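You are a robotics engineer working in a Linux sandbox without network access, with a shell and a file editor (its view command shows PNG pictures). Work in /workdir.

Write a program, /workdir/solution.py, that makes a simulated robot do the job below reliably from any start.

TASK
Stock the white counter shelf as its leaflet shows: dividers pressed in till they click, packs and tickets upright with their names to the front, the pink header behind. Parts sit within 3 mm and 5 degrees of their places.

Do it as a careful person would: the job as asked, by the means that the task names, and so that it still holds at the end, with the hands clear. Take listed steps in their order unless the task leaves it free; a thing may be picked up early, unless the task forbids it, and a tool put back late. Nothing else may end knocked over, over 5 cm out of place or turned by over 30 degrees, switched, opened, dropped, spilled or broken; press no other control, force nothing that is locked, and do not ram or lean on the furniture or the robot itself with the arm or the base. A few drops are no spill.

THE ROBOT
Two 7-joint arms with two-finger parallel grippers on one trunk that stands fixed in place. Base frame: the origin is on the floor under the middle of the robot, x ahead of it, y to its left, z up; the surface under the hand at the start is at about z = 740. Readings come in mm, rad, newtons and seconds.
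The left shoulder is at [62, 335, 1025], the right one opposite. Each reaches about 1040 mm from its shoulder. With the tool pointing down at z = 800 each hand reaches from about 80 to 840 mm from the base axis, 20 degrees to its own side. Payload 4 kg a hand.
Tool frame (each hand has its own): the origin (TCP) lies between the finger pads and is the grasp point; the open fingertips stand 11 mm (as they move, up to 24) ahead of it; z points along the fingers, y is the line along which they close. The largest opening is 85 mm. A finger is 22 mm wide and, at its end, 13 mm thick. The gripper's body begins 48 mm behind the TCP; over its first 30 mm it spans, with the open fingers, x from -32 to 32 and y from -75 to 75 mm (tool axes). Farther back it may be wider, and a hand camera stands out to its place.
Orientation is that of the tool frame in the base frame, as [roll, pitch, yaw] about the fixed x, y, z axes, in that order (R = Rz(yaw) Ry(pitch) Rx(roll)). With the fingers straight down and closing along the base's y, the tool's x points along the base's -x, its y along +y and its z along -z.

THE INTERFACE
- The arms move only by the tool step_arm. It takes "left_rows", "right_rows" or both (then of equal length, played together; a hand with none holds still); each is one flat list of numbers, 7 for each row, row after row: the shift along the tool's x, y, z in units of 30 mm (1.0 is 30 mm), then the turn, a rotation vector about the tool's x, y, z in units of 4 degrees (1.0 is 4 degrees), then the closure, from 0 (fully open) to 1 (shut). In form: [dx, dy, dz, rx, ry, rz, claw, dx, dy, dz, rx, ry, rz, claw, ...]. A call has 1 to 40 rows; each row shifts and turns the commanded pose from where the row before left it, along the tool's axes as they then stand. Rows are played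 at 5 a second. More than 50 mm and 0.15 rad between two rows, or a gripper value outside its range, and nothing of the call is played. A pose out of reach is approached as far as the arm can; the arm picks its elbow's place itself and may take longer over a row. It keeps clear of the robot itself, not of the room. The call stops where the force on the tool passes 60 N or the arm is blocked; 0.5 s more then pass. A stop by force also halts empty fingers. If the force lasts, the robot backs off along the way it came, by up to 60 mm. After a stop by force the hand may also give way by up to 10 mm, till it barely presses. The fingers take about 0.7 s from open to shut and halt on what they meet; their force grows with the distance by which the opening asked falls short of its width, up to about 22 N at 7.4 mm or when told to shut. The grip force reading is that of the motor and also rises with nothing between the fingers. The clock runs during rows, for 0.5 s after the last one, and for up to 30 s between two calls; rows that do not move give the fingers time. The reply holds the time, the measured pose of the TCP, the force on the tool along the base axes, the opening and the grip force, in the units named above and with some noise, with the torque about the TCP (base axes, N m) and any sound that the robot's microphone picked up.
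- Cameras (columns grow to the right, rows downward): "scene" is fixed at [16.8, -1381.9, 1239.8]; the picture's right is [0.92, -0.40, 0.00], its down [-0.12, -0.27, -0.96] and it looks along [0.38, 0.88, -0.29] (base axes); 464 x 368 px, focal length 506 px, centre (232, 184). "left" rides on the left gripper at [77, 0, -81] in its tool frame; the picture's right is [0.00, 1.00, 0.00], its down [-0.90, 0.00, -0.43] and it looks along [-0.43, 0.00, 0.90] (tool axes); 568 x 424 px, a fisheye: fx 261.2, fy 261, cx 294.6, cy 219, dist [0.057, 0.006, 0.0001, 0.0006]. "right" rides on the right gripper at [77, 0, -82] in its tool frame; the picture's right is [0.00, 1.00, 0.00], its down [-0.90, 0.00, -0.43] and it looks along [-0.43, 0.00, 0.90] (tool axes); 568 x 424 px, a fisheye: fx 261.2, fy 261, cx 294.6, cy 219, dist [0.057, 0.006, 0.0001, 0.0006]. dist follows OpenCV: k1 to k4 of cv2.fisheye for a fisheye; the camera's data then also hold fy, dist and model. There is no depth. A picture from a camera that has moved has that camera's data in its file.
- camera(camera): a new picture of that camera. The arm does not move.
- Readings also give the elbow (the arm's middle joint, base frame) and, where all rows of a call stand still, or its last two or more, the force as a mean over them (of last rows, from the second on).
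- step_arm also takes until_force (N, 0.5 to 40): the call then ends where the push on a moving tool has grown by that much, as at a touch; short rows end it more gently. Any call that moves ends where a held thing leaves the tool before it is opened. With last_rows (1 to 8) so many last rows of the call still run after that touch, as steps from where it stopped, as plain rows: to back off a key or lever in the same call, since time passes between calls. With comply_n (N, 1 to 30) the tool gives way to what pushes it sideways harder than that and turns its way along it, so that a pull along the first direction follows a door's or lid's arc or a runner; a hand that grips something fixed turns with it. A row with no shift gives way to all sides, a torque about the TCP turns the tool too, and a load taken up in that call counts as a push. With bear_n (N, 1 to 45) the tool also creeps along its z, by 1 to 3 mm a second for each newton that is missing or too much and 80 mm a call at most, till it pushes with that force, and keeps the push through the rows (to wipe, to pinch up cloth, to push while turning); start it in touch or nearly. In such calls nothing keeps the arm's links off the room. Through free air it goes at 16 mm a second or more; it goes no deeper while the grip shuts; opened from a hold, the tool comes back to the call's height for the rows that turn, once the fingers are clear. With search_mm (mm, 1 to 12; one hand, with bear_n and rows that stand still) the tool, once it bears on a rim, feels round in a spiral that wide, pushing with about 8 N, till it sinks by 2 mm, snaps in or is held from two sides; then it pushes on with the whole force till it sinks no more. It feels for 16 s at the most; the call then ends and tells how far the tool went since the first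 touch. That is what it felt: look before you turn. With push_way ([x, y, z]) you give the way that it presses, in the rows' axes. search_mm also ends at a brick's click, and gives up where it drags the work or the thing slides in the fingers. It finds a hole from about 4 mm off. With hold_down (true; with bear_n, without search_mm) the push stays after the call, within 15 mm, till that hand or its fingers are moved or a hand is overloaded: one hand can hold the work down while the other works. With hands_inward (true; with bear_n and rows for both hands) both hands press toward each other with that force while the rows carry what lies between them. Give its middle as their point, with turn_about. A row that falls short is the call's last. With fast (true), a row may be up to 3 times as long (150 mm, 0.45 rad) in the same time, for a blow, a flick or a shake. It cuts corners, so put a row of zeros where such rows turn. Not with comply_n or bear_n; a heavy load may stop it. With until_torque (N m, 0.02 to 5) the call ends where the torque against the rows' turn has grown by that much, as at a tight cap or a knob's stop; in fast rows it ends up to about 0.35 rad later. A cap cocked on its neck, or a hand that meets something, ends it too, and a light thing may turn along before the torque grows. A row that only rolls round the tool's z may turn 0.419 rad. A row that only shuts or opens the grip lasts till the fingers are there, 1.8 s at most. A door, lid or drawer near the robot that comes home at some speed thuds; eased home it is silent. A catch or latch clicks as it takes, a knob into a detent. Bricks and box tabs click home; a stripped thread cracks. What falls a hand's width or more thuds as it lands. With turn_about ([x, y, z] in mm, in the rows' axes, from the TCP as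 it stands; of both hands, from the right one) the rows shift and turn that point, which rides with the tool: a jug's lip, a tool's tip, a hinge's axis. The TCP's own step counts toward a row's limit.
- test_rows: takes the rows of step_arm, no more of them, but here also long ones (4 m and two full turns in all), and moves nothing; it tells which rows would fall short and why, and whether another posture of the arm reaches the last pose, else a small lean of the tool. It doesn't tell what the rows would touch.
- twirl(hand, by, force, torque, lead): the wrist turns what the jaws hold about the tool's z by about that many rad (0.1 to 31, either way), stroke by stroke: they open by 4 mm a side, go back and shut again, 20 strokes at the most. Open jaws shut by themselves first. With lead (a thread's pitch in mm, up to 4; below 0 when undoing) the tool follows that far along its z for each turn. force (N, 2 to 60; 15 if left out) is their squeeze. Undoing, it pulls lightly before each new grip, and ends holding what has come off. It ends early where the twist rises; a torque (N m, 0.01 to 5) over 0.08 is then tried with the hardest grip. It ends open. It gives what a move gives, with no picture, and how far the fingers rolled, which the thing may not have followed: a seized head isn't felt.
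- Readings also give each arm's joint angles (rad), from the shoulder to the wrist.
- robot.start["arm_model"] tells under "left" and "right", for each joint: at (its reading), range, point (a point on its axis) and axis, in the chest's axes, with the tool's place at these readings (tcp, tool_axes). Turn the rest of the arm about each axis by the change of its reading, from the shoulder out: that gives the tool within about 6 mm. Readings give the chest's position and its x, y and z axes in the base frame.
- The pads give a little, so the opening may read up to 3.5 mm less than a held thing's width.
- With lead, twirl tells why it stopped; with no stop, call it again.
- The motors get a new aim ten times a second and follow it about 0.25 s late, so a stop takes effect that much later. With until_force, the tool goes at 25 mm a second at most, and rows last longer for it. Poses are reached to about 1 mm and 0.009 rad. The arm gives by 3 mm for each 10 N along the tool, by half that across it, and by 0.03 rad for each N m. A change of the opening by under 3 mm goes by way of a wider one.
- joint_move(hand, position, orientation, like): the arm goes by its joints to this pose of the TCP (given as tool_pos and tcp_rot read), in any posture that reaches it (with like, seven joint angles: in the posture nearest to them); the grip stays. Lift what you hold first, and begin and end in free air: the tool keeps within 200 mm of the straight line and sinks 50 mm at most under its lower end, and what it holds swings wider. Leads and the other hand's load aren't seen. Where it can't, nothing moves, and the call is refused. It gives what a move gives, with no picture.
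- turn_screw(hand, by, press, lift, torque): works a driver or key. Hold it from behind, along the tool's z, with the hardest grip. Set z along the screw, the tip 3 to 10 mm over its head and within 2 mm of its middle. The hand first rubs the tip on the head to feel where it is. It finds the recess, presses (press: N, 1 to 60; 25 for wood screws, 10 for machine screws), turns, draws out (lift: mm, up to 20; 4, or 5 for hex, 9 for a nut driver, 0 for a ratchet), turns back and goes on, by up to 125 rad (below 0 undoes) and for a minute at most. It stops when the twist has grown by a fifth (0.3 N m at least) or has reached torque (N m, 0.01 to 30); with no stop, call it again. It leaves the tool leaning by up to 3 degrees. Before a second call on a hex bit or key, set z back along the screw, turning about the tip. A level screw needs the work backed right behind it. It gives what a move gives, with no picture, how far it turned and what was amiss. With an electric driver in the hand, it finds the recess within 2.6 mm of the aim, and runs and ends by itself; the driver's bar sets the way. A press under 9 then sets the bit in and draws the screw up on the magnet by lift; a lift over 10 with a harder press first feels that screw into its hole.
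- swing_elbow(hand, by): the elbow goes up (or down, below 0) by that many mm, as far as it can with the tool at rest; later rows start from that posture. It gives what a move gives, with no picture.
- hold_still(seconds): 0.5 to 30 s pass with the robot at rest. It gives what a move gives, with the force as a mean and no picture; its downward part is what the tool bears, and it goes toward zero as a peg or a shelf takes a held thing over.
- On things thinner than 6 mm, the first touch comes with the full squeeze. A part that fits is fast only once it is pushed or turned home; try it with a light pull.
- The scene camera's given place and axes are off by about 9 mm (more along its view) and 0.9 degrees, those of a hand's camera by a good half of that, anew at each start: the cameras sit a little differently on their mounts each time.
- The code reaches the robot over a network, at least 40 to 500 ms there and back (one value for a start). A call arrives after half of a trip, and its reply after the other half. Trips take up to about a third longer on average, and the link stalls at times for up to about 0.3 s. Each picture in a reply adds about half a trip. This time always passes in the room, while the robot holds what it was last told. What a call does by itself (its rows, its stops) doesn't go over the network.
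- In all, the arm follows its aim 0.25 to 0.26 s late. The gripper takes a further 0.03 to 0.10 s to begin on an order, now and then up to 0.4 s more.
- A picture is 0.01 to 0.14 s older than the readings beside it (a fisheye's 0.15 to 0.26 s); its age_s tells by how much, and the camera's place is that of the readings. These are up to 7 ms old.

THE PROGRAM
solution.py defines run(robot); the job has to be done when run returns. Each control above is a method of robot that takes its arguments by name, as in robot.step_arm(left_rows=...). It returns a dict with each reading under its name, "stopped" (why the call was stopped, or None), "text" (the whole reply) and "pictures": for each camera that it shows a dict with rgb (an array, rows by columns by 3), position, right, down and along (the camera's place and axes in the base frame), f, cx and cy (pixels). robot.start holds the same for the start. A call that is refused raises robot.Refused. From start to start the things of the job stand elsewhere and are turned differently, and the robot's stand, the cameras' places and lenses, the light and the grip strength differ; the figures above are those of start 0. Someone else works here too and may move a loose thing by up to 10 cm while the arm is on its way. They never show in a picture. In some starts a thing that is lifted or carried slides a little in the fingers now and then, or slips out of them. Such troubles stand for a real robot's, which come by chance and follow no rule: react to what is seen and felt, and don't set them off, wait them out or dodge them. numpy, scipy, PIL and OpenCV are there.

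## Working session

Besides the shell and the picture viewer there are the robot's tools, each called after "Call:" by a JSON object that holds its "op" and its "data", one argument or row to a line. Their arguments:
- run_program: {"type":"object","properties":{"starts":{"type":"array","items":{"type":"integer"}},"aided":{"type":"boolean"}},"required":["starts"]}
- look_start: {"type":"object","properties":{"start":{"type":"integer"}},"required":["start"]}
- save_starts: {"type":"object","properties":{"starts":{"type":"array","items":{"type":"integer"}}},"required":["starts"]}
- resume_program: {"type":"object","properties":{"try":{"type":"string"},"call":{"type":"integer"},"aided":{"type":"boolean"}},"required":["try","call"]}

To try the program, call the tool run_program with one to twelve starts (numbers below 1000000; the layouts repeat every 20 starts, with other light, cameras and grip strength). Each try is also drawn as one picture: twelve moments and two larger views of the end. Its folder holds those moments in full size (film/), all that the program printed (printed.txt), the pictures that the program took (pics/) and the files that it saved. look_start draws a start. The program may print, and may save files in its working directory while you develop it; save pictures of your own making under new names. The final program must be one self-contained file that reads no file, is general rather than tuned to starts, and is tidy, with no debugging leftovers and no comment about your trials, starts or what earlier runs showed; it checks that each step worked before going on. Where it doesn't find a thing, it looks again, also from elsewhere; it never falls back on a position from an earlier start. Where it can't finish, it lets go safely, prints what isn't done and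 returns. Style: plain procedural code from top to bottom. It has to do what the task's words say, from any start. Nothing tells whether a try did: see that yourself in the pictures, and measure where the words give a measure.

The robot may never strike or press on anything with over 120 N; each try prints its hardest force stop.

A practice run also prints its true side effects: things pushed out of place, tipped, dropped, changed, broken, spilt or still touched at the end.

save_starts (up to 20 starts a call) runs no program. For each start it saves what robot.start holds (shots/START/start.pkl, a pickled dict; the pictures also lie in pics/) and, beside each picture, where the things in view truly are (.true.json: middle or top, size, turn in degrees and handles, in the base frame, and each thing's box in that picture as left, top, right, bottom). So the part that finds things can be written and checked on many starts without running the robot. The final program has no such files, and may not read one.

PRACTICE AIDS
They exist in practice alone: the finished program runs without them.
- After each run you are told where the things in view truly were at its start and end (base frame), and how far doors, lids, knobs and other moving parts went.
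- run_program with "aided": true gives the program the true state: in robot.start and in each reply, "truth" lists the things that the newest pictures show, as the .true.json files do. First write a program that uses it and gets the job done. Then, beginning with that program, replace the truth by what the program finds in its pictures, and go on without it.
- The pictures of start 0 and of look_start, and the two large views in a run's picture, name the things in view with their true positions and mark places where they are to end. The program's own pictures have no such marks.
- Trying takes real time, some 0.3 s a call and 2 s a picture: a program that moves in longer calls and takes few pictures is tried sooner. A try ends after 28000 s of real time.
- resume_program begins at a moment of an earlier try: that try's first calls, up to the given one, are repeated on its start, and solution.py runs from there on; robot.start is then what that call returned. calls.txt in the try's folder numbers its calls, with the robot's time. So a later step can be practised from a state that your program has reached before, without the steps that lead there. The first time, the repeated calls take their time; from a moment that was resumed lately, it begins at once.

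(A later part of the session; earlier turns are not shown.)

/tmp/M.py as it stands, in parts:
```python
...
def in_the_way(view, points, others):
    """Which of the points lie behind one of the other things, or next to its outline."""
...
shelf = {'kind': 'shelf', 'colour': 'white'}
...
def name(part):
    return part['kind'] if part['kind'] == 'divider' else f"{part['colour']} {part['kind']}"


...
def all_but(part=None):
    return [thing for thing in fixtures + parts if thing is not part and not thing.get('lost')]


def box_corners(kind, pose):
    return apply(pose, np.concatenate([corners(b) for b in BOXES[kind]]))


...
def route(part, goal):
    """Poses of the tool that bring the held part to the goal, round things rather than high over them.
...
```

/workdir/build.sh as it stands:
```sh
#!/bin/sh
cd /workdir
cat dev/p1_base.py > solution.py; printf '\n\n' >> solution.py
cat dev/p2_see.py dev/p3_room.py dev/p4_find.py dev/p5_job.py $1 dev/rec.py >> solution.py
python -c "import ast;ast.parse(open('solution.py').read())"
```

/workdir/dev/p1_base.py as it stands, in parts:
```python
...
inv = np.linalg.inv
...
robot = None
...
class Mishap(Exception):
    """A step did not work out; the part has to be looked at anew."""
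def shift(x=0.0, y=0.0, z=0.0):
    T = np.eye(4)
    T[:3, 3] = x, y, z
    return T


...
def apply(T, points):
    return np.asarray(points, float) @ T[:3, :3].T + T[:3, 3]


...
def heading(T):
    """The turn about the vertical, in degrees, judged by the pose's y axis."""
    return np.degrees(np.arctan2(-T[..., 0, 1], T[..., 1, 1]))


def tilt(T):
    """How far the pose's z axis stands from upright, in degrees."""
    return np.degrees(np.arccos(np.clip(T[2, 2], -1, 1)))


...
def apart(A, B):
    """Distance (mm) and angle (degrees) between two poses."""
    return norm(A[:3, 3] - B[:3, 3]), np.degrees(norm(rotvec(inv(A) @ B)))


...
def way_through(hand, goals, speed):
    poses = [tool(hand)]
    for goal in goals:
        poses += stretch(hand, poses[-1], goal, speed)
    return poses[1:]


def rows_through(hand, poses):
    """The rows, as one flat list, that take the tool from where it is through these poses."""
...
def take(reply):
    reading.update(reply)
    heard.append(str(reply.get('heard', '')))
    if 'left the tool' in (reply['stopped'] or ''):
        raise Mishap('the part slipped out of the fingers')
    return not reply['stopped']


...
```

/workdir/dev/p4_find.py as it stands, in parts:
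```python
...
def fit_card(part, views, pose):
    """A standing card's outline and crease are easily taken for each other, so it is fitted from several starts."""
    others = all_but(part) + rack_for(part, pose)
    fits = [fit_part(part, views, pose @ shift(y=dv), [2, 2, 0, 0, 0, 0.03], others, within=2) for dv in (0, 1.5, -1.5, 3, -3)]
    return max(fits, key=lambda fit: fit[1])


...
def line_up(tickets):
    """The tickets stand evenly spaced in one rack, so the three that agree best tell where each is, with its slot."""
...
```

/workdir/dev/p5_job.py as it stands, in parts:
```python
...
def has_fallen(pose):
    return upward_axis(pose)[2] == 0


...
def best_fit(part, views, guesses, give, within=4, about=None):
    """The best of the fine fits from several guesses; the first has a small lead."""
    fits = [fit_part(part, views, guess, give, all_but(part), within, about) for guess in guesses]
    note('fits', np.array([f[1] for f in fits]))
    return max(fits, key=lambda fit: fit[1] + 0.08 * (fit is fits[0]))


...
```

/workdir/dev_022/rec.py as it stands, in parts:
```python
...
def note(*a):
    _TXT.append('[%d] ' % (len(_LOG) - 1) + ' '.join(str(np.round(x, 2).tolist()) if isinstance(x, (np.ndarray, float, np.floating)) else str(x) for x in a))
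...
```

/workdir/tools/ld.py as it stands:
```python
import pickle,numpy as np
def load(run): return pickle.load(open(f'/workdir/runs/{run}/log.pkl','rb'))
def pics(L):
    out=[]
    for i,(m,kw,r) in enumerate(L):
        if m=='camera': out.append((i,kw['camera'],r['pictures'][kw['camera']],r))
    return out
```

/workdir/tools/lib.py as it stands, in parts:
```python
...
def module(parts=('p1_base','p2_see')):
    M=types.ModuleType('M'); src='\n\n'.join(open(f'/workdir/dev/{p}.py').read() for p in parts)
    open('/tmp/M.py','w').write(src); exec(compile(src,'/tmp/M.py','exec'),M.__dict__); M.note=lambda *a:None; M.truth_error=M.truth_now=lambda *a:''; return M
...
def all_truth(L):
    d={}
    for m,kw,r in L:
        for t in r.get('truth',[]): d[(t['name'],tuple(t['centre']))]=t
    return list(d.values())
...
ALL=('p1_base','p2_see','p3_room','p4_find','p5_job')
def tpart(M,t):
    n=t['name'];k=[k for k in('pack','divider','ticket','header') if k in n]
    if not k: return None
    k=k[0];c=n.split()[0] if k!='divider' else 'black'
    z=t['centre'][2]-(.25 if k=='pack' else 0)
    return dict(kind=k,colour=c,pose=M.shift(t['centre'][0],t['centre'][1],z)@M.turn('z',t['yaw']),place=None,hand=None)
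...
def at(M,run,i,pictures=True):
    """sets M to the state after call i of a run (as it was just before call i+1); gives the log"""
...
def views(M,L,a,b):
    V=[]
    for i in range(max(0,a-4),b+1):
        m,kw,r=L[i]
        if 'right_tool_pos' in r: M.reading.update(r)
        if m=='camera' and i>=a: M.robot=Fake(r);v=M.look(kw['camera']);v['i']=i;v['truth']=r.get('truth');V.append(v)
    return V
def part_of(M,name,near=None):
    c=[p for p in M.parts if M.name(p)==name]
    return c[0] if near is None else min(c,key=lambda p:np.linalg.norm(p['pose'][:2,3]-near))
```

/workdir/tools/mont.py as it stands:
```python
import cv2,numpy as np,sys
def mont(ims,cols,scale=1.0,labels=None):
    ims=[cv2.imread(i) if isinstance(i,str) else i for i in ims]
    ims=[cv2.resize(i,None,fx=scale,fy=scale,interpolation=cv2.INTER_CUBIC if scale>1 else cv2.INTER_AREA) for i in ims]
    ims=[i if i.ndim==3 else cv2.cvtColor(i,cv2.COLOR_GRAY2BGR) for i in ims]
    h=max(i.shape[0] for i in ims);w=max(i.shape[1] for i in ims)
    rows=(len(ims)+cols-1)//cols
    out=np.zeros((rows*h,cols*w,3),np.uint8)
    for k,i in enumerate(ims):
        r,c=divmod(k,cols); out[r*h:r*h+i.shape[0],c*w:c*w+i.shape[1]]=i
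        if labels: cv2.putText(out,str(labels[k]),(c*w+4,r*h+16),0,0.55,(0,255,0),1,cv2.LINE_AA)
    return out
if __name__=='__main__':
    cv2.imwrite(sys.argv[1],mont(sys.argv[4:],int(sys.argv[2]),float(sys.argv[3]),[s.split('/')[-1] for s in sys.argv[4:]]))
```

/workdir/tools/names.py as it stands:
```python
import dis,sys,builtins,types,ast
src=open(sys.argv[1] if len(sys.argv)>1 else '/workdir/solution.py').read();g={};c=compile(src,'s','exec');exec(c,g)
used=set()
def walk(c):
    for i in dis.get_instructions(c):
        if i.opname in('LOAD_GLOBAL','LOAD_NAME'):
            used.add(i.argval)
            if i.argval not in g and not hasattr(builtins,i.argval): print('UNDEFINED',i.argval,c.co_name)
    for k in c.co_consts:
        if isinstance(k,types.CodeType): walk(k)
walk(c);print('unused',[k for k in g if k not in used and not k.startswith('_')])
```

```bash
cd /workdir/tools; cat > t42.py <<'EOF'
"""offline: line_up on recorded surveys and ticket hovers"""
from lib import *
import re
M=module(ALL);N=[];M.note=lambda *a:N.append(a)
for run in sys.argv[1:]:
    txt=open(f'/workdir/runs/{run}/notes.txt').read()
    L=at(M,run,62)
    T=[p for p in M.parts if p['kind']=='ticket']
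    P=[p for p in (tpart(M,t) for t in all_truth(L[:62])) if p and p['kind']=='ticket']
    def err():
        o=[]
        for p in sorted(T,key=lambda p:p['pose'][1,3]):
            x=min(P,key=lambda x:M.apart(x['pose'],p['pose'])[0]);D=M.inv(x['pose'])@p['pose'];o.append('(%4.1f %4.1f %4.1f)'%(D[0,3],D[1,3],M.heading(D)))
        return ' '.join(o)
    a=err();M.line_up(T);print(run,a,'->',err())
    for m in re.finditer(r'\[(\d+)\] hover (\w+ ticket) (.*)',txt):
        i=int(m[1]);L=at(M,run,i-1);V=views(M,L,i,i);p=part_of(M,m[2]);before=p['pose']
        if M.has_fallen(before): continue
        across=V[0]['tool'][:2,0]
        hid=M.in_the_way(V[0],M.box_corners('ticket',before),M.all_but(p)).mean()
        pose,q=M.best_fit(p,V,[M.shift(*across*s)@before for s in(0,3,-3)],M.ON_THE_LEVEL)
        p2,q2=M.fit_card(p,V,pose)
        t=[t for t in V[0]['truth'] if t['name'].startswith(m[2].split()[0]) and 'ticket' in t['name']]
        if t: print('   ',i,m[2],'hid %.2f'%hid,'q %.2f %.2f'%(q,q2),M.apply(M.inv(before),t[0]['centre'])[:2].round(1),M.apply(M.inv(pose),t[0]['centre'])[:2].round(1),M.apply(M.inv(p2),t[0]['centre'])[:2].round(1),'tilt',t[0]['tilt'],round(M.tilt(before)))
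EOF
OMP_NUM_THREADS=1 python t42.py 022_start13 022_start14 022_start15 022_start17 > /tmp/a.txt 2>&1 &
OMP_NUM_THREADS=1 python t42.py 022_start18 022_start2 022_start5 022_start8 > /tmp/b.txt 2>&1; wait; cat /tmp/a.txt /tmp/b.txt
```

```text
022_start13 ( 1.0  0.2  0.3) ( 0.7  0.0  0.1) ( 0.4 -0.9  1.5) ( 0.9 -0.2 -0.1) -> ( 0.9  0.2  0.1) ( 0.9  0.0  0.1) ( 0.9 -0.1  0.1) ( 0.9 -0.2  0.1)
    339 blue ticket hid 0.50 q 1.00 0.99 [-0.9 -0.2] [-0.7 -0.1] [-0.7 -0.1] tilt 0 0
    358 blue ticket hid 0.50 q 1.00 0.99 [-0.4  0.5] [-0.4  0.3] [-0.4  0.3] tilt 0 0
    379 white ticket hid 0.50 q 1.00 0.99 [-0.9 -0. ] [-0.8  0.1] [-0.7  0.1] tilt 0 0
    401 white ticket hid 0.00 q 0.93 0.96 [-0.8 -0.2] [-0.6 -0.3] [-0.6 -0.4] tilt 0 0
    421 black ticket hid 0.50 q 0.95 1.00 [-0.9  0.1] [-1.  -0.3] [-1. -0.] tilt 0 0
    439 yellow ticket hid 0.50 q 0.98 0.94 [-0.9  0.2] [-1.1  0.2] [-1.   0.3] tilt 0 0
022_start14 ( 1.4  0.5  0.3) ( 1.2  0.5  0.1) ( 2.2  2.1  0.6) ( 1.5  0.3  0.2) -> ( 1.3  0.5  0.1) ( 1.3  0.5  0.1) ( 1.4  0.4  0.1) ( 1.4  0.3  0.1)
    562 blue ticket hid 0.50 q 1.00 0.99 [-1.3 -0.5] [-1.3 -0. ] [-1.3  0.1] tilt 0 0
    584 blue ticket hid 0.50 q 0.98 0.99 [-1.3 -0.1] [-1.2  0. ] [-1.2 -0. ] tilt 0 0
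    615 white ticket hid 0.50 q 1.00 1.00 [-1.3 -0.5] [-0.6  0. ] [-0.6 -0.1] tilt 0 0
    695 black ticket hid 0.50 q 0.80 0.87 [-1.4 -0.4] [-0.4 -0.5] [-1.1  0. ] tilt 0 0
    714 black ticket hid 0.00 q 0.95 0.94 [-0.6 -0.5] [-0.6 -0.3] [-0.5 -0. ] tilt 0 0
    737 yellow ticket hid 0.50 q 0.87 0.90 [-1.4 -0.3] [-1.6 -0. ] [-1.6  0. ] tilt 0 0
022_start15 ( 0.3  0.5  0.8) ( 0.8  0.8  0.5) ( 0.5  0.3  0.1) ( 0.7  0.7 -0.1) -> ( 0.3  0.5 -0.0) ( 0.4  0.5 -0.0) ( 0.6  0.5 -0.0) ( 0.7  0.6 -0.0)
    628 blue ticket hid 0.50 q 1.00 1.00 [-0.3 -0.5] [-0.4 -0.7] [-0.4 -0.5] tilt 0 0
    680 white ticket hid 0.50 q 1.00 1.00 [-0.4 -0.5] [-0.4 -0.7] [-0.4 -0.8] tilt 0 0
    744 black ticket hid 0.50 q 0.98 0.97 [-0.6 -0.5] [-0.  -0.7] [-0.1 -0.5] tilt 0 0
    771 yellow ticket hid 0.50 q 1.00 0.99 [-0.7 -0.6] [-0.1 -1. ] [-0.1 -0.9] tilt 0 0
    790 yellow ticket hid 0.00 q 1.00 1.00 [ 0.  -0.5] [ 0.  -0.1] [ 0.1 -0.2] tilt 0 0
022_start17 ( 1.1 -0.4  0.3) ( 0.5 -0.5  0.2) ( 0.2 -0.5 -1.0) ( 0.8 -0.4 -0.1) -> ( 1.0 -0.5  0.0) ( 0.6 -0.5  0.0) ( 0.1 -0.5  0.0) (-0.3 -0.6  0.0)
    381 blue ticket hid 0.50 q 1.00 0.97 [-1.   0.5] [-0.7  0.2] [-0.7  0.4] tilt 0 0
    401 white ticket hid 0.50 q 1.00 0.99 [-0.6  0.5] [-0.3  0.4] [-0.3  0.3] tilt 0 0
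    419 white ticket hid 0.00 q 0.97 0.98 [-0.1  0.6] [0.2 1.2] [0.2 1.1] tilt 0 0
    435 black ticket hid 0.50 q 1.00 0.97 [-0.1  0.5] [-0.4  0.1] [-0.4  0.5] tilt 0 0
    513 yellow ticket hid 0.50 q 1.00 1.00 [0.3 0.6] [-0.4  0.4] [-0.4  0.4] tilt 0 0
022_start18 ( 0.1 -0.7  0.1) (-0.0 -0.7  0.1) (-0.2 -0.9 -0.3) (-0.2 -0.7 -0.1) -> ( 0.1 -0.7 -0.0) (-0.0 -0.7 -0.0) (-0.1 -0.7 -0.0) (-0.2 -0.7 -0.0)
    453 blue ticket hid 0.50 q 1.00 1.00 [-0.1  0.7] [0.4 0.6] [0.4 0.7] tilt 0 0
    472 blue ticket hid 0.50 q 1.00 0.94 [0.9 0.6] [1.2 0.3] [1.2 0.4] tilt 0 0
    491 white ticket hid 0.50 q 0.96 0.99 [0.  0.7] [1.  0.3] [1.1 0.5] tilt 0 0
    514 black ticket hid 0.50 q 0.89 0.93 [0.1 0.7] [1.5 0.4] [1.4 0.5] tilt 0 0
    536 yellow ticket hid 0.50 q 0.80 0.84 [0.2 1.7] [ 1.1 -0.6] [ 1.1 -0.6] tilt 4 0
    556 yellow ticket hid 1.00 q 0.00 0.00 [0.7 0.3] [0.7 0.3] [0.7 0.3] tilt 4 4
    569 yellow ticket hid 1.00 q 0.00 0.00 [ 0.1 -0.6] [ 0.1 -0.6] [ 0.1 -0.6] tilt 4 0
    582 yellow ticket hid 1.00 q 0.00 0.00 [ 0.1 -1. ] [ 0.1 -1. ] [ 0.1 -1. ] tilt 4 4
    595 yellow ticket hid 1.00 q 0.00 0.00 [-0. -1.] [-0. -1.] [-0. -1.] tilt 4 0
    608 yellow ticket hid 1.00 q 0.00 0.00 [1.1 2.1] [1.1 2.1] [1.1 2.1] tilt 4 5
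    621 yellow ticket hid 1.00 q 0.00 0.00 [ 0.3 -1. ] [ 0.3 -1. ] [ 0.3 -1. ] tilt 4 0
022_start2 ( 0.1  0.3  0.3) (-0.3  0.1  0.3) (-0.3 -0.2 -0.3) (-0.4 -0.0 -0.2) -> ( 0.0  0.3  0.2) (-0.2  0.1  0.2) (-0.4 -0.1  0.2) (-0.6 -0.3  0.2)
    432 blue ticket hid 0.50 q 1.00 0.97 [-0.  -0.3] [ 0.2 -0.3] [0.1 0.1] tilt 0 0
    453 white ticket hid 0.50 q 1.00 1.00 [ 0.2 -0.1] [ 0.7 -0.5] [ 0.8 -0.5] tilt 0 0
    471 black ticket hid 0.50 q 0.98 1.00 [0.4 0.1] [ 0.9 -0.4] [ 1.  -0.1] tilt 0 0
    490 yellow ticket hid 0.50 q 1.00 1.00 [0.6 0.3] [1.  0.1] [ 1. -0.] tilt 0 0
    518 yellow ticket hid 0.00 q 0.97 0.98 [-0.  -0.6] [-0.1 -0.7] [-0.1 -0.7] tilt 0 0
022_start5 ( 1.4  0.4  0.5) ( 1.2  0.2  0.3) ( 1.0 -1.2  1.9) ( 1.1  0.1  0.2) -> ( 1.4  0.3  0.1) ( 1.3  0.3  0.1) ( 1.2  0.2  0.1) ( 1.1  0.1  0.1)
    514 blue ticket hid 0.50 q 1.00 0.99 [-1.4 -0.3] [-1.6  0.6] [-1.6  0.6] tilt 0 0
    534 white ticket hid 0.50 q 1.00 1.00 [-1.3 -0.3] [-1.3  0.3] [-1.3  0.2] tilt 0 0
    557 black ticket hid 0.50 q 0.73 0.78 [-1.2 -0.2] [-1.   0.1] [-1.2  0.4] tilt 0 0
    660 black ticket hid 0.50 q 0.85 0.67 [-0.6  1.1] [-0.5 -0.3] [-0.4  0.5] tilt 5 7
    684 yellow ticket hid 0.50 q 0.78 0.84 [-1.1 -0.1] [-0.6 -2.5] [-1.4  0.4] tilt 0 0
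    704 yellow ticket hid 0.00 q 0.74 0.78 [-1.3 -0.3] [-1.4  0.4] [-1.4  0.3] tilt 0 0
022_start8 ( 0.6 -0.5  0.3) ( 0.4 -0.6  0.2) ( 0.2 -1.1  0.3) ( 0.3 -0.7  0.2) -> ( 0.6 -0.5  0.1) ( 0.5 -0.6  0.1) ( 0.4 -0.7  0.1) ( 0.3 -0.8  0.1)
    549 blue ticket hid 0.50 q 1.00 0.99 [-0.6  0.5] [-0.5  0.9] [-0.5  1.1] tilt 0 0
    568 blue ticket hid 0.50 q 1.00 1.00 [-0.4  0.3] [-0.5  0.3] [-0.5  0.3] tilt 0 0
    590 white ticket hid 0.50 q 1.00 1.00 [-0.5  0.6] [-0.7  0.8] [-0.7  0.8] tilt 0 0
    617 white ticket hid 0.00 q 0.99 0.99 [-0.6  0.4] [-0.5  0.6] [-0.5  0.5] tilt 0 0
    642 black ticket hid 0.50 q 1.00 1.00 [-0.4  0.7] [-0.9  0.6] [-0.9  0.9] tilt 0 0
    661 black ticket hid 0.75 q 1.00 1.00 [-0.3  0.3] [-0.8  0.7] [-0.8  0.7] tilt 0 0
    681 yellow ticket hid 0.50 q 0.98 0.99 [-0.3  0.8] [-0.7  0.8] [-0.7  0.8] tilt 0 0
```

```bash
cd /workdir; cat > dev/x13.py <<'EOF'


# dev: practise recovery of cards by opening the fingers during carries; packs are skipped
_P = {'divider': 0.0, 'pack': 0.0, 'ticket': 0.9, 'header': 0.9}
_RNG = []
ROUNDS, ATTEMPTS = 2, 4
def _rng():
    if not _RNG:
        _RNG.append(np.random.default_rng(int(abs(shelf['pose'][0, 3]) * 1000) + 11))
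    return _RNG[0]
_carry = carry
def carry(part, goal):
    if part.get('drops', 0) or _rng().random() > _P[part['kind']]:
        return _carry(part, goal)
    part['drops'] = 1
    hand = part['hand']
    poses = way_through(hand, route(part, goal), 30)
    k = int(_rng().integers(5, min(15, len(poses) - 1)))
    poses = (poses + poses[-1:] * 4)[:k + 3]
    rows = np.reshape(rows_through(hand, poses), (-1, 7))
    rows[k - 1:, 6] = max(0, 1 - (part['width'] + 16) / 85)
    note('PRACTICE DROP', name(part), k, (poses[k] @ part['held'])[:3, 3])
    take(robot.step_arm(**{hand + '_rows': rows.ravel().tolist()}))
    raise Mishap('practice drop')
_stock = stock
def stock(kind):
    if kind != 'pack':
        _stock(kind)
EOF
./build.sh dev/x13.py; python tools/names.py; mkdir -p dev_023; cp dev/p*.py dev_023/
```

```text
unused []
```

Call:
{"op": "run_program", "data": {
  "starts": [15,3,6,10,12,19],
  "aided": true
}}

```text
start 15: the program ran to its end; ended at 1217 s after 465 calls; force stops 0; side effects: none; picture: runs/023_start15/film.png
truly, at the start (base frame, mm): counter shelf middle [490.0, -112.0, 785.0], turned -97.0 degrees; white travel pack middle [455.0, 324.0, 776.0], turned -55.0 degrees; white travel pack middle [411.0, -380.0, 776.0], turned -111.0 degrees; white lane ticket middle [287.0, 48.0, 766.0], turned -90.0 degrees; yellow travel pack middle [644.0, -423.0, 776.0], turned 72.0 degrees; yellow travel pack middle [408.0, 180.0, 776.0], turned -121.0 degrees; yellow lane ticket middle [287.0, 198.0, 766.0], turned -90.0 degrees; blue travel pack middle [528.0, -480.0, 776.0], turned -80.0 degrees; blue travel pack middle [545.0, 170.0, 776.0], turned 83.0 degrees; blue lane ticket middle [287.0, -27.0, 766.0],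 turned -90.0 degrees; black travel pack middle [370.0, 288.0, 776.0], turned 82.0 degrees; black travel pack middle [507.0, -375.0, 776.0], turned -82.0 degrees; black lane ticket middle [287.0, 123.0, 766.0], turned -90.0 degrees; pink header board middle [292.0, -425.0, 779.0], turned -90.0 degrees; lane divider middle [303.0, -110.0, 766.0], turned -96.0 degrees; lane divider middle [284.0, -173.0, 766.0], turned -95.0 degrees
truly, at the end (base frame, mm): counter shelf middle [490.0, -112.0, 785.0], turned -97.0 degrees; white travel pack middle [455.0, 324.0, 776.0], turned -55.0 degrees; white travel pack middle [411.0, -380.0, 776.0], turned -111.0 degrees; white lane ticket middle [435.0, 39.0, 769.0], turned -97.0 degrees; yellow travel pack middle [644.0, -423.0, 776.0], turned 72.0 degrees; yellow travel pack middle [408.0, 180.0, 776.0], turned -121.0 degrees; yellow lane ticket middle [423.0, -55.0, 769.0], turned -97.0 degrees; blue travel pack middle [528.0, -480.0, 776.0], turned -80.0 degrees; blue travel pack middle [545.0, 170.0, 776.0], turned 83.0 degrees; blue lane ticket middle [412.0, -151.0, 769.0], turned -97.0 degrees; black travel pack middle [370.0, 288.0, 776.0], turned 82.0 degrees; black travel pack middle [507.0, -375.0, 776.0], turned -82.0 degrees; black lane ticket middle [400.0, -247.0, 769.0], turned -97.0 degrees; pink header board middle [559.0, -120.0, 846.0], turned -97.0 degrees; lane divider middle [491.0, -112.0, 777.0], turned -97.0 degrees; lane divider middle [480.0, -207.0, 777.0], turned -97.0 degrees
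Trying again: practice drop.
Trying again: practice drop.
Trying again: practice drop.
Trying again: the part slipped out of the fingers.
Trying again: practice drop.
Trying again: practice drop.
Not done: white pack, yellow pack, blue pack, black pack, white pack, yellow pack, blue pack, black pack

start 3: the program ran to its end; ended at 1311 s after 451 calls; force stops 0; side effects: none; picture: runs/023_start3/film.png
truly, at the start (base frame, mm): counter shelf middle [574.0, -143.0, 785.0], turned -89.0 degrees; white travel pack middle [681.0, 212.0, 776.0], turned -87.0 degrees; white travel pack middle [480.0, -413.0, 776.0], turned -105.0 degrees; white lane ticket middle [337.0, -2.0, 766.0], turned -90.0 degrees; yellow travel pack middle [701.0, -479.0, 776.0], turned 79.0 degrees; yellow travel pack middle [399.0, 118.0, 776.0], turned -88.0 degrees; yellow lane ticket middle [337.0, 148.0, 766.0], turned -90.0 degrees; blue travel pack middle [600.0, -523.0, 776.0], turned -94.0 degrees; blue travel pack middle [531.0, 148.0, 776.0], turned -58.0 degrees; blue lane ticket middle [337.0, -77.0, 766.0], turned -90.0 degrees; black travel pack middle [475.0, 278.0, 776.0], turned -134.0 degrees; black travel pack middle [623.0, -405.0, 776.0], turned 104.0 degrees; black lane ticket middle [337.0, 73.0, 766.0], turned -90.0 degrees; pink header board middle [342.0, -475.0, 779.0], turned -90.0 degrees; lane divider middle [353.0, -184.0, 766.0], turned -92.0 degrees; lane divider middle [402.0, -254.0, 766.0], turned -101.0 degrees
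truly, at the end (base frame, mm): counter shelf middle [574.0, -143.0, 785.0], turned -89.0 degrees; white travel pack middle [681.0, 212.0, 776.0], turned -87.0 degrees; white travel pack middle [480.0, -413.0, 776.0], turned -105.0 degrees; white lane ticket middle [499.0, 0.0, 769.0], turned -89.0 degrees; yellow travel pack middle [701.0, -479.0, 776.0], turned 79.0 degrees; yellow travel pack middle [399.0, 118.0, 776.0], turned -88.0 degrees; yellow lane ticket middle [501.0, -97.0, 769.0], turned -89.0 degrees; blue travel pack middle [600.0, -523.0, 776.0], turned -94.0 degrees; blue travel pack middle [531.0, 148.0, 776.0], turned -58.0 degrees; blue lane ticket middle [503.0, -193.0, 769.0], turned -89.0 degrees; black travel pack middle [475.0, 278.0, 776.0], turned -134.0 degrees; black travel pack middle [623.0, -405.0, 776.0], turned 104.0 degrees; black lane ticket middle [505.0, -289.0, 769.0], turned -89.0 degrees; pink header board middle [645.0, -142.0, 846.0], turned -89.0 degrees; lane divider middle [576.0, -143.0, 777.0], turned -89.0 degrees; lane divider middle [578.0, -239.0, 777.0], turned -89.0 degrees
truly, parts that move: pink tray right front ear turns from 90 (shut) to 0 (open) degrees: 0 at the start, 0 to 0 on the way, 0 at the end
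Trying again: practice drop.
Trying again: practice drop.
Trying again: practice drop.
Trying again: practice drop.
Not done: white pack, yellow pack, blue pack, black pack, white pack, yellow pack, blue pack, black pack

start 6: the program ran to its end; ended at 1232 s after 447 calls; force stops 0; side effects: none; picture: runs/023_start6/film.png
truly, at the start (base frame, mm): counter shelf middle [610.0, -97.0, 785.0], turned -88.0 degrees; white travel pack middle [678.0, 326.0, 776.0], turned -116.0 degrees; white travel pack middle [501.0, -383.0, 776.0], turned -39.0 degrees; white lane ticket middle [387.0, 48.0, 766.0], turned -90.0 degrees; yellow travel pack middle [684.0, -509.0, 776.0], turned 77.0 degrees; yellow travel pack middle [527.0, 187.0, 776.0], turned -65.0 degrees; yellow lane ticket middle [387.0, 198.0, 766.0], turned -90.0 degrees; blue travel pack middle [567.0, -516.0, 776.0], turned -91.0 degrees; blue travel pack middle [615.0, 198.0, 776.0], turned -94.0 degrees; blue lane ticket middle [387.0, -27.0, 766.0], turned -90.0 degrees; black travel pack middle [547.0, 313.0, 776.0], turned 115.0 degrees; black travel pack middle [625.0, -373.0, 776.0], turned -70.0 degrees; black lane ticket middle [387.0, 123.0, 766.0], turned -90.0 degrees; pink header board middle [392.0, -425.0, 779.0], turned -90.0 degrees; lane divider middle [439.0, -128.0, 766.0], turned -110.0 degrees; lane divider middle [446.0, -190.0, 766.0], turned -102.0 degrees
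truly, at the end (base frame, mm): counter shelf middle [611.0, -97.0, 785.0], turned -88.0 degrees; white travel pack middle [678.0, 326.0, 776.0], turned -116.0 degrees; white travel pack middle [501.0, -383.0, 776.0], turned -39.0 degrees; white lane ticket middle [534.0, 45.0, 769.0], turned -88.0 degrees; yellow travel pack middle [684.0, -509.0, 776.0], turned 77.0 degrees; yellow travel pack middle [527.0, 187.0, 776.0], turned -65.0 degrees; yellow lane ticket middle [537.0, -52.0, 769.0], turned -88.0 degrees; blue travel pack middle [567.0, -516.0, 776.0], turned -91.0 degrees; blue travel pack middle [615.0, 198.0, 776.0], turned -94.0 degrees; blue lane ticket middle [540.0, -147.0, 769.0], turned -88.0 degrees; black travel pack middle [547.0, 313.0, 776.0], turned 115.0 degrees; black travel pack middle [625.0, -373.0, 776.0], turned -70.0 degrees; black lane ticket middle [543.0, -243.0, 769.0], turned -88.0 degrees; pink header board middle [681.0, -95.0, 846.0], turned -88.0 degrees; lane divider middle [613.0, -97.0, 777.0], turned -88.0 degrees; lane divider middle [616.0, -193.0, 777.0], turned -88.0 degrees
Trying again: practice drop.
Trying again: practice drop.
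Trying again: the fingers missed the white ticket.
Trying again: practice drop.
Trying again: practice drop.
Not done: white pack, yellow pack, blue pack, black pack, white pack, yellow pack, blue pack, black pack

start 10: the program ran to its end; ended at 1145 s after 428 calls; force stops 0; side effects: none; picture: runs/023_start10/film.png
truly, at the start (base frame, mm): counter shelf middle [494.0, -97.0, 785.0], turned -88.0 degrees; white travel pack middle [548.0, 295.0, 776.0], turned 4.0 degrees; white travel pack middle [452.0, -363.0, 776.0], turned -98.0 degrees; white lane ticket middle [287.0, 47.0, 766.0], turned -90.0 degrees; yellow travel pack middle [514.0, -494.0, 776.0], turned -123.0 degrees; yellow travel pack middle [454.0, 169.0, 776.0], turned -76.0 degrees; yellow lane ticket middle [287.0, 198.0, 766.0], turned -90.0 degrees; blue travel pack middle [372.0, -454.0, 776.0], turned -80.0 degrees; blue travel pack middle [557.0, 165.0, 776.0], turned -116.0 degrees; blue lane ticket middle [287.0, -27.0, 766.0], turned -90.0 degrees; black travel pack middle [384.0, 296.0, 776.0], turned 25.0 degrees; black travel pack middle [543.0, -369.0, 776.0], turned -33.0 degrees; black lane ticket middle [287.0, 123.0, 766.0], turned -90.0 degrees; pink header board middle [292.0, -425.0, 779.0], turned -90.0 degrees; lane divider middle [291.0, -133.0, 766.0], turned -90.0 degrees; lane divider middle [292.0, -212.0, 766.0], turned -86.0 degrees
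truly, at the end (base frame, mm): counter shelf middle [494.0, -97.0, 785.0], turned -88.0 degrees; white travel pack middle [548.0, 295.0, 776.0], turned 4.0 degrees; white travel pack middle [452.0, -363.0, 776.0], turned -98.0 degrees; white lane ticket middle [416.0, 45.0, 769.0], turned -88.0 degrees; yellow travel pack middle [514.0, -494.0, 776.0], turned -123.0 degrees; yellow travel pack middle [454.0, 169.0, 776.0], turned -76.0 degrees; yellow lane ticket middle [420.0, -52.0, 769.0], turned -88.0 degrees; blue travel pack middle [372.0, -454.0, 776.0], turned -80.0 degrees; blue travel pack middle [557.0, 165.0, 776.0], turned -116.0 degrees; blue lane ticket middle [424.0, -148.0, 769.0], turned -87.0 degrees; black travel pack middle [384.0, 296.0, 776.0], turned 25.0 degrees; black travel pack middle [543.0, -369.0, 776.0], turned -33.0 degrees; black lane ticket middle [428.0, -243.0, 769.0], turned -87.0 degrees; pink header board middle [564.0, -93.0, 846.0], turned -88.0 degrees; lane divider middle [500.0, -192.0, 777.0], turned -87.0 degrees; lane divider middle [496.0, -96.0, 777.0], turned -88.0 degrees
Trying again: practice drop.
Trying again: practice drop.
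Trying again: practice drop.
Trying again: practice drop.
Trying again: practice drop.
Not done: white pack, yellow pack, blue pack, black pack, white pack, yellow pack, blue pack, black pack

start 12: the program ran to its end; ended at 1047 s after 366 calls; force stops 0; side effects: none; picture: runs/023_start12/film.png
truly, at the start (base frame, mm): counter shelf middle [595.0, -205.0, 785.0], turned -90.0 degrees; white travel pack middle [746.0, 161.0, 776.0], turned -63.0 degrees; white travel pack middle [482.0, -479.0, 776.0], turned -95.0 degrees; white lane ticket middle [387.0, -52.0, 766.0], turned -90.0 degrees; yellow travel pack middle [631.0, -625.0, 776.0], turned 108.0 degrees; yellow travel pack middle [523.0, 68.0, 776.0], turned -34.0 degrees; yellow lane ticket middle [387.0, 98.0, 766.0], turned -90.0 degrees; blue travel pack middle [539.0, -598.0, 776.0], turned -85.0 degrees; blue travel pack middle [666.0, 105.0, 776.0], turned -94.0 degrees; blue lane ticket middle [387.0, -127.0, 766.0], turned -90.0 degrees; black travel pack middle [541.0, 185.0, 776.0], turned 89.0 degrees; black travel pack middle [649.0, -474.0, 776.0], turned 153.0 degrees; black lane ticket middle [387.0, 23.0, 766.0], turned -90.0 degrees; pink header board middle [392.0, -525.0, 779.0], turned -90.0 degrees; lane divider middle [408.0, -254.0, 766.0], turned -79.0 degrees; lane divider middle [419.0, -313.0, 766.0], turned -96.0 degrees
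truly, at the end (base frame, mm): counter shelf middle [595.0, -205.0, 785.0], turned -90.0 degrees; white travel pack middle [746.0, 161.0, 776.0], turned -63.0 degrees; white travel pack middle [482.0, -479.0, 776.0], turned -95.0 degrees; white lane ticket middle [523.0, -60.0, 769.0], turned -90.0 degrees; yellow travel pack middle [631.0, -625.0, 776.0], turned 108.0 degrees; yellow travel pack middle [523.0, 68.0, 776.0], turned -34.0 degrees; yellow lane ticket middle [523.0, -156.0, 769.0], turned -90.0 degrees; blue travel pack middle [539.0, -598.0, 776.0], turned -85.0 degrees; blue travel pack middle [666.0, 105.0, 776.0], turned -94.0 degrees; blue lane ticket middle [523.0, -252.0, 769.0], turned -90.0 degrees; black travel pack middle [541.0, 185.0, 776.0], turned 89.0 degrees; black travel pack middle [649.0, -474.0, 776.0], turned 153.0 degrees; black lane ticket middle [522.0, -349.0, 769.0], turned -90.0 degrees; pink header board middle [665.0, -204.0, 846.0], turned -90.0 degrees; lane divider middle [597.0, -301.0, 777.0], turned -90.0 degrees; lane divider middle [597.0, -205.0, 777.0], turned -90.0 degrees
Trying again: practice drop.
Trying again: practice drop.
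Trying again: practice drop.
Trying again: practice drop.
Trying again: practice drop.
Not done: white pack, yellow pack, blue pack, black pack, white pack, yellow pack, blue pack, black pack

start 19: the program ran to its end; ended at 1383 s after 485 calls; force stops 0; side effects: none; picture: runs/023_start19/film.png
truly, at the start (base frame, mm): counter shelf middle [483.0, -199.0, 785.0], turned -86.0 degrees; white travel pack middle [644.0, 148.0, 776.0], turned 57.0 degrees; white travel pack middle [374.0, -466.0, 776.0], turned -78.0 degrees; white lane ticket middle [287.0, -52.0, 766.0], turned -90.0 degrees; yellow travel pack middle [517.0, -599.0, 776.0], turned 78.0 degrees; yellow travel pack middle [428.0, 85.0, 776.0], turned -100.0 degrees; yellow lane ticket middle [287.0, 98.0, 766.0], turned -90.0 degrees; blue travel pack middle [424.0, -603.0, 776.0], turned -61.0 degrees; blue travel pack middle [551.0, 72.0, 776.0], turned -88.0 degrees; blue lane ticket middle [287.0, -127.0, 766.0], turned -90.0 degrees; black travel pack middle [428.0, 227.0, 776.0], turned 165.0 degrees; black travel pack middle [519.0, -471.0, 776.0], turned -99.0 degrees; black lane ticket middle [287.0, 23.0, 766.0], turned -90.0 degrees; pink header board middle [292.0, -525.0, 779.0], turned -90.0 degrees; lane divider middle [303.0, -260.0, 766.0], turned -88.0 degrees; lane divider middle [307.0, -316.0, 766.0], turned -91.0 degrees
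truly, at the end (base frame, mm): counter shelf middle [483.0, -199.0, 785.0], turned -86.0 degrees; white travel pack middle [644.0, 148.0, 776.0], turned 57.0 degrees; white travel pack middle [389.0, -460.0, 776.0], turned -90.0 degrees; white lane ticket middle [400.0, -60.0, 769.0], turned -86.0 degrees; yellow travel pack middle [517.0, -599.0, 776.0], turned 78.0 degrees; yellow travel pack middle [428.0, 85.0, 776.0], turned -100.0 degrees; yellow lane ticket middle [407.0, -157.0, 769.0], turned -86.0 degrees; blue travel pack middle [424.0, -603.0, 776.0], turned -61.0 degrees; blue travel pack middle [551.0, 72.0, 776.0], turned -88.0 degrees; blue lane ticket middle [414.0, -253.0, 769.0], turned -85.0 degrees; black travel pack middle [428.0, 227.0, 776.0], turned 165.0 degrees; black travel pack middle [519.0, -471.0, 776.0], turned -99.0 degrees; black lane ticket middle [421.0, -347.0, 769.0], turned -86.0 degrees; pink header board middle [553.0, -193.0, 846.0], turned -86.0 degrees; lane divider middle [492.0, -294.0, 777.0], turned -86.0 degrees; lane divider middle [485.0, -199.0, 777.0], turned -86.0 degrees
Trying again: practice drop.
Trying again: practice drop.
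Trying again: the fingers missed the white ticket.
Trying again: practice drop.
Trying again: practice drop.
Trying again: practice drop.
Not done: white pack, yellow pack, blue pack, black pack, white pack, yellow pack, blue pack, black pack
```

```bash
cd /workdir; for s in 6 19; do echo == $s; grep -n -A22 "PRACTICE DROP white ticket" runs/023_start$s/notes.txt | grep -v "route\|fits\|print hits\|   >>" | cut -c1-200; done; ls runs/023_start6 runs/023_start6/film; for s in 15 3 6 10 12 19; do grep "measure" runs/023_start$s/notes.txt | awk '{print $2,$3,$4,$(NF-6),$(NF-5)}' | tail -5 | tr '\n' ';'; echo; done
```

```text
== 6
94:[198] PRACTICE DROP white ticket 8 [399.55, 45.97, 820.1]
95-[199] MISHAP practice drop
96-[200] DROPPED white ticket [405.61, 45.96, 819.29] 0.0 NOW [415.0, 47.0, 747.0] yaw -90.0 tilt 107
97-[211] neighbours [('black ticket', np.float64(0.72), [0.5, 0.2])]
98-[211] match white ticket False [411.62, 46.83, 758.0] -89.84 0.0 0.62 0.43 [1.3, 3.53, 1.31, 3.55]
99-[211] match white ticket True [415.35, 46.73, 747.98] 90.16 111.15 0.97 0.96 [2.16, 4.71, 3.68, 3.18, 3.18, 3.68, 4.71, 2.16]
101-[211] by print [541.68, 98.36, 757.53] -92.61 14.67 3 0.3199999928474426
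102-[211] by print [541.33, 98.76, 761.61] -93.95 15.8 3 0.23999999463558197
103-[211] by print [525.37, 105.48, 778.95] -86.77 14.46 3 -0.58
104-[211] by print [540.76, 98.08, 757.46] -88.56 15.57 3 0.28999999165534973
105-[211] by print [538.33, 95.22, 765.84] -79.07 18.35 3 0.1899999976158142
106-[211] by print [522.5, 105.89, 779.92] -79.38 7.02 3 -0.37
107-[211] by print [544.28, 99.87, 757.94] -93.94 6.2 2 0.3100000023841858
108-[211] by print [534.59, 103.25, 768.41] -87.49 5.73 2 0.03999999910593033
109-[211] by print [527.81, 105.47, 778.97] -89.48 3.71 2 -0.16
110-[211] again white ticket [415.35, 46.73, 747.98] 90.16 111.15 0.96 T[-0.3, 1.0, 0.0] y-0 t107
112-[215] hover white ticket [-0.65, 0.33, -0.86] 0.02 0.86 0.98 T[0.4, 0.7, 0.9] y-0 t107
113-[218] closed white ticket left [-0.41, 1.03, 5.5] 0.2 [0.9, -0.4, 0.7]
114-[219] MISHAP the fingers missed the white ticket
115-[230] neighbours [('black ticket', np.float64(0.78), [0.6, 0.1])]
116-[230] match white ticket False [410.82, 46.87, 758.0] -88.49 0.0 0.61 0.41 [1.29, 3.58, 1.07, 3.58]
== 19
95:[184] PRACTICE DROP white ticket 10 [317.75, -53.73, 820.16]
96-[185] MISHAP practice drop
97-[186] DROPPED white ticket [321.1, -53.26, 819.1] 0.1 NOW [314.0, -30.0, 747.0] yaw -95.0 tilt 106
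98-[197] neighbours [('black ticket', np.float64(0.77), [0.7, 0.2])]
99-[197] match white ticket False [313.31, -29.52, 758.0] -129.14 0.0 0.54 0.36 [0.57, 1.83, 1.57, 2.12]
100-[197] match white ticket True [313.45, -29.52, 748.04] 90.69 109.43 0.95 0.94 [1.65, 4.83, 3.75, 3.03, 3.03, 3.75, 4.83, 1.64]
102-[197] by print [387.91, -84.28, 757.59] -89.06 15.92 1 0.41999998688697815
103-[197] by print [379.28, -82.21, 767.88] -87.36 18.44 1 0.2
104-[197] by print [370.94, -81.3, 778.29] -86.64 19.23 1 -0.01
105-[197] by print [388.16, -38.6, 757.66] -84.13 10.82 3 0.11999999731779099
106-[197] by print [382.44, -30.59, 770.03] -80.98 7.04 3 -0.25
107-[197] by print [382.42, -30.8, 778.25] -90.05 4.79 3 -0.36
108-[197] by print [403.45, -4.49, 757.05] -88.09 10.79 2 0.07000000029802322
109-[197] by print [397.39, -9.09, 768.66] -105.6 11.81 2 -0.38
110-[197] by print [381.68, -11.66, 779.67] -83.74 5.03 3 -0.71
111-[197] again white ticket [313.45, -29.52, 748.04] 90.69 109.43 0.95 T[0.4, 0.8, 0.9] y-6 t106
113-[201] hover white ticket [0.21, -0.66, 1.89] 0.04 0.86 0.95 T[0.2, 1.5, -1.0] y-6 t106
114-[204] closed white ticket left [0.67, 0.33, 5.57] 0.0 [-0.4, 0.6, 0.7]
115-[205] MISHAP the fingers missed the white ticket
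116-[216] neighbours [('black ticket', np.float64(0.82), [1.0, 0.0])]
117-[216] match white ticket False [310.98, -29.1, 758.0] -93.53 0.0 0.55 0.36 [0.9, 3.5, 1.31, 1.85]
runs/023_start6:
calls.txt
film
film.png
log.pkl
notes.txt
pics
printed.txt
solution.py
states.pkl

runs/023_start6/film:
00_0s.png
01_41s.png
02_85s.png
03_117s.png
04_200s.png
05_293s.png
06_417s.png
07_584s.png
08_802s.png
09_943s.png
10_1102s.png
11_1232s.png
measure pink header 0.94 TRUE;measure white ticket 0.8500000238418579 TRUE;measure blue ticket 0.75 TRUE;measure black ticket 0.4399999976158142 TRUE;measure yellow ticket 0.8299999833106995 TRUE;
measure pink header 0.699999988079071 TRUE;measure blue ticket 0.7599999904632568 TRUE;measure white ticket 0.8299999833106995 TRUE;measure black ticket 0.7699999809265137 TRUE;measure yellow ticket 0.8100000023841858 TRUE;
measure white ticket 0.7400000095367432 TRUE;measure blue ticket 0.5400000214576721 TRUE;measure black ticket 0.7200000286102295 TRUE;measure black ticket 0.8899999856948853 TRUE;measure yellow ticket 0.6700000166893005 TRUE;
measure pink header 0.99 TRUE;measure blue ticket 0.6700000166893005 TRUE;measure white ticket 0.7699999809265137 TRUE;measure black ticket 0.6200000047683716 TRUE;measure yellow ticket 0.7099999785423279 TRUE;
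measure blue ticket 0.699999988079071 TRUE;measure white ticket 0.6899999976158142 TRUE;measure black ticket 0.4099999964237213 TRUE;measure black ticket 0.9399999976158142 TRUE;measure yellow ticket 0.5799999833106995 TRUE;
measure pink header 0.87 TRUE;measure blue ticket 0.7699999809265137 TRUE;measure white ticket 0.8600000143051147 TRUE;measure black ticket 0.6200000047683716 TRUE;measure yellow ticket 0.8100000023841858 TRUE;
```

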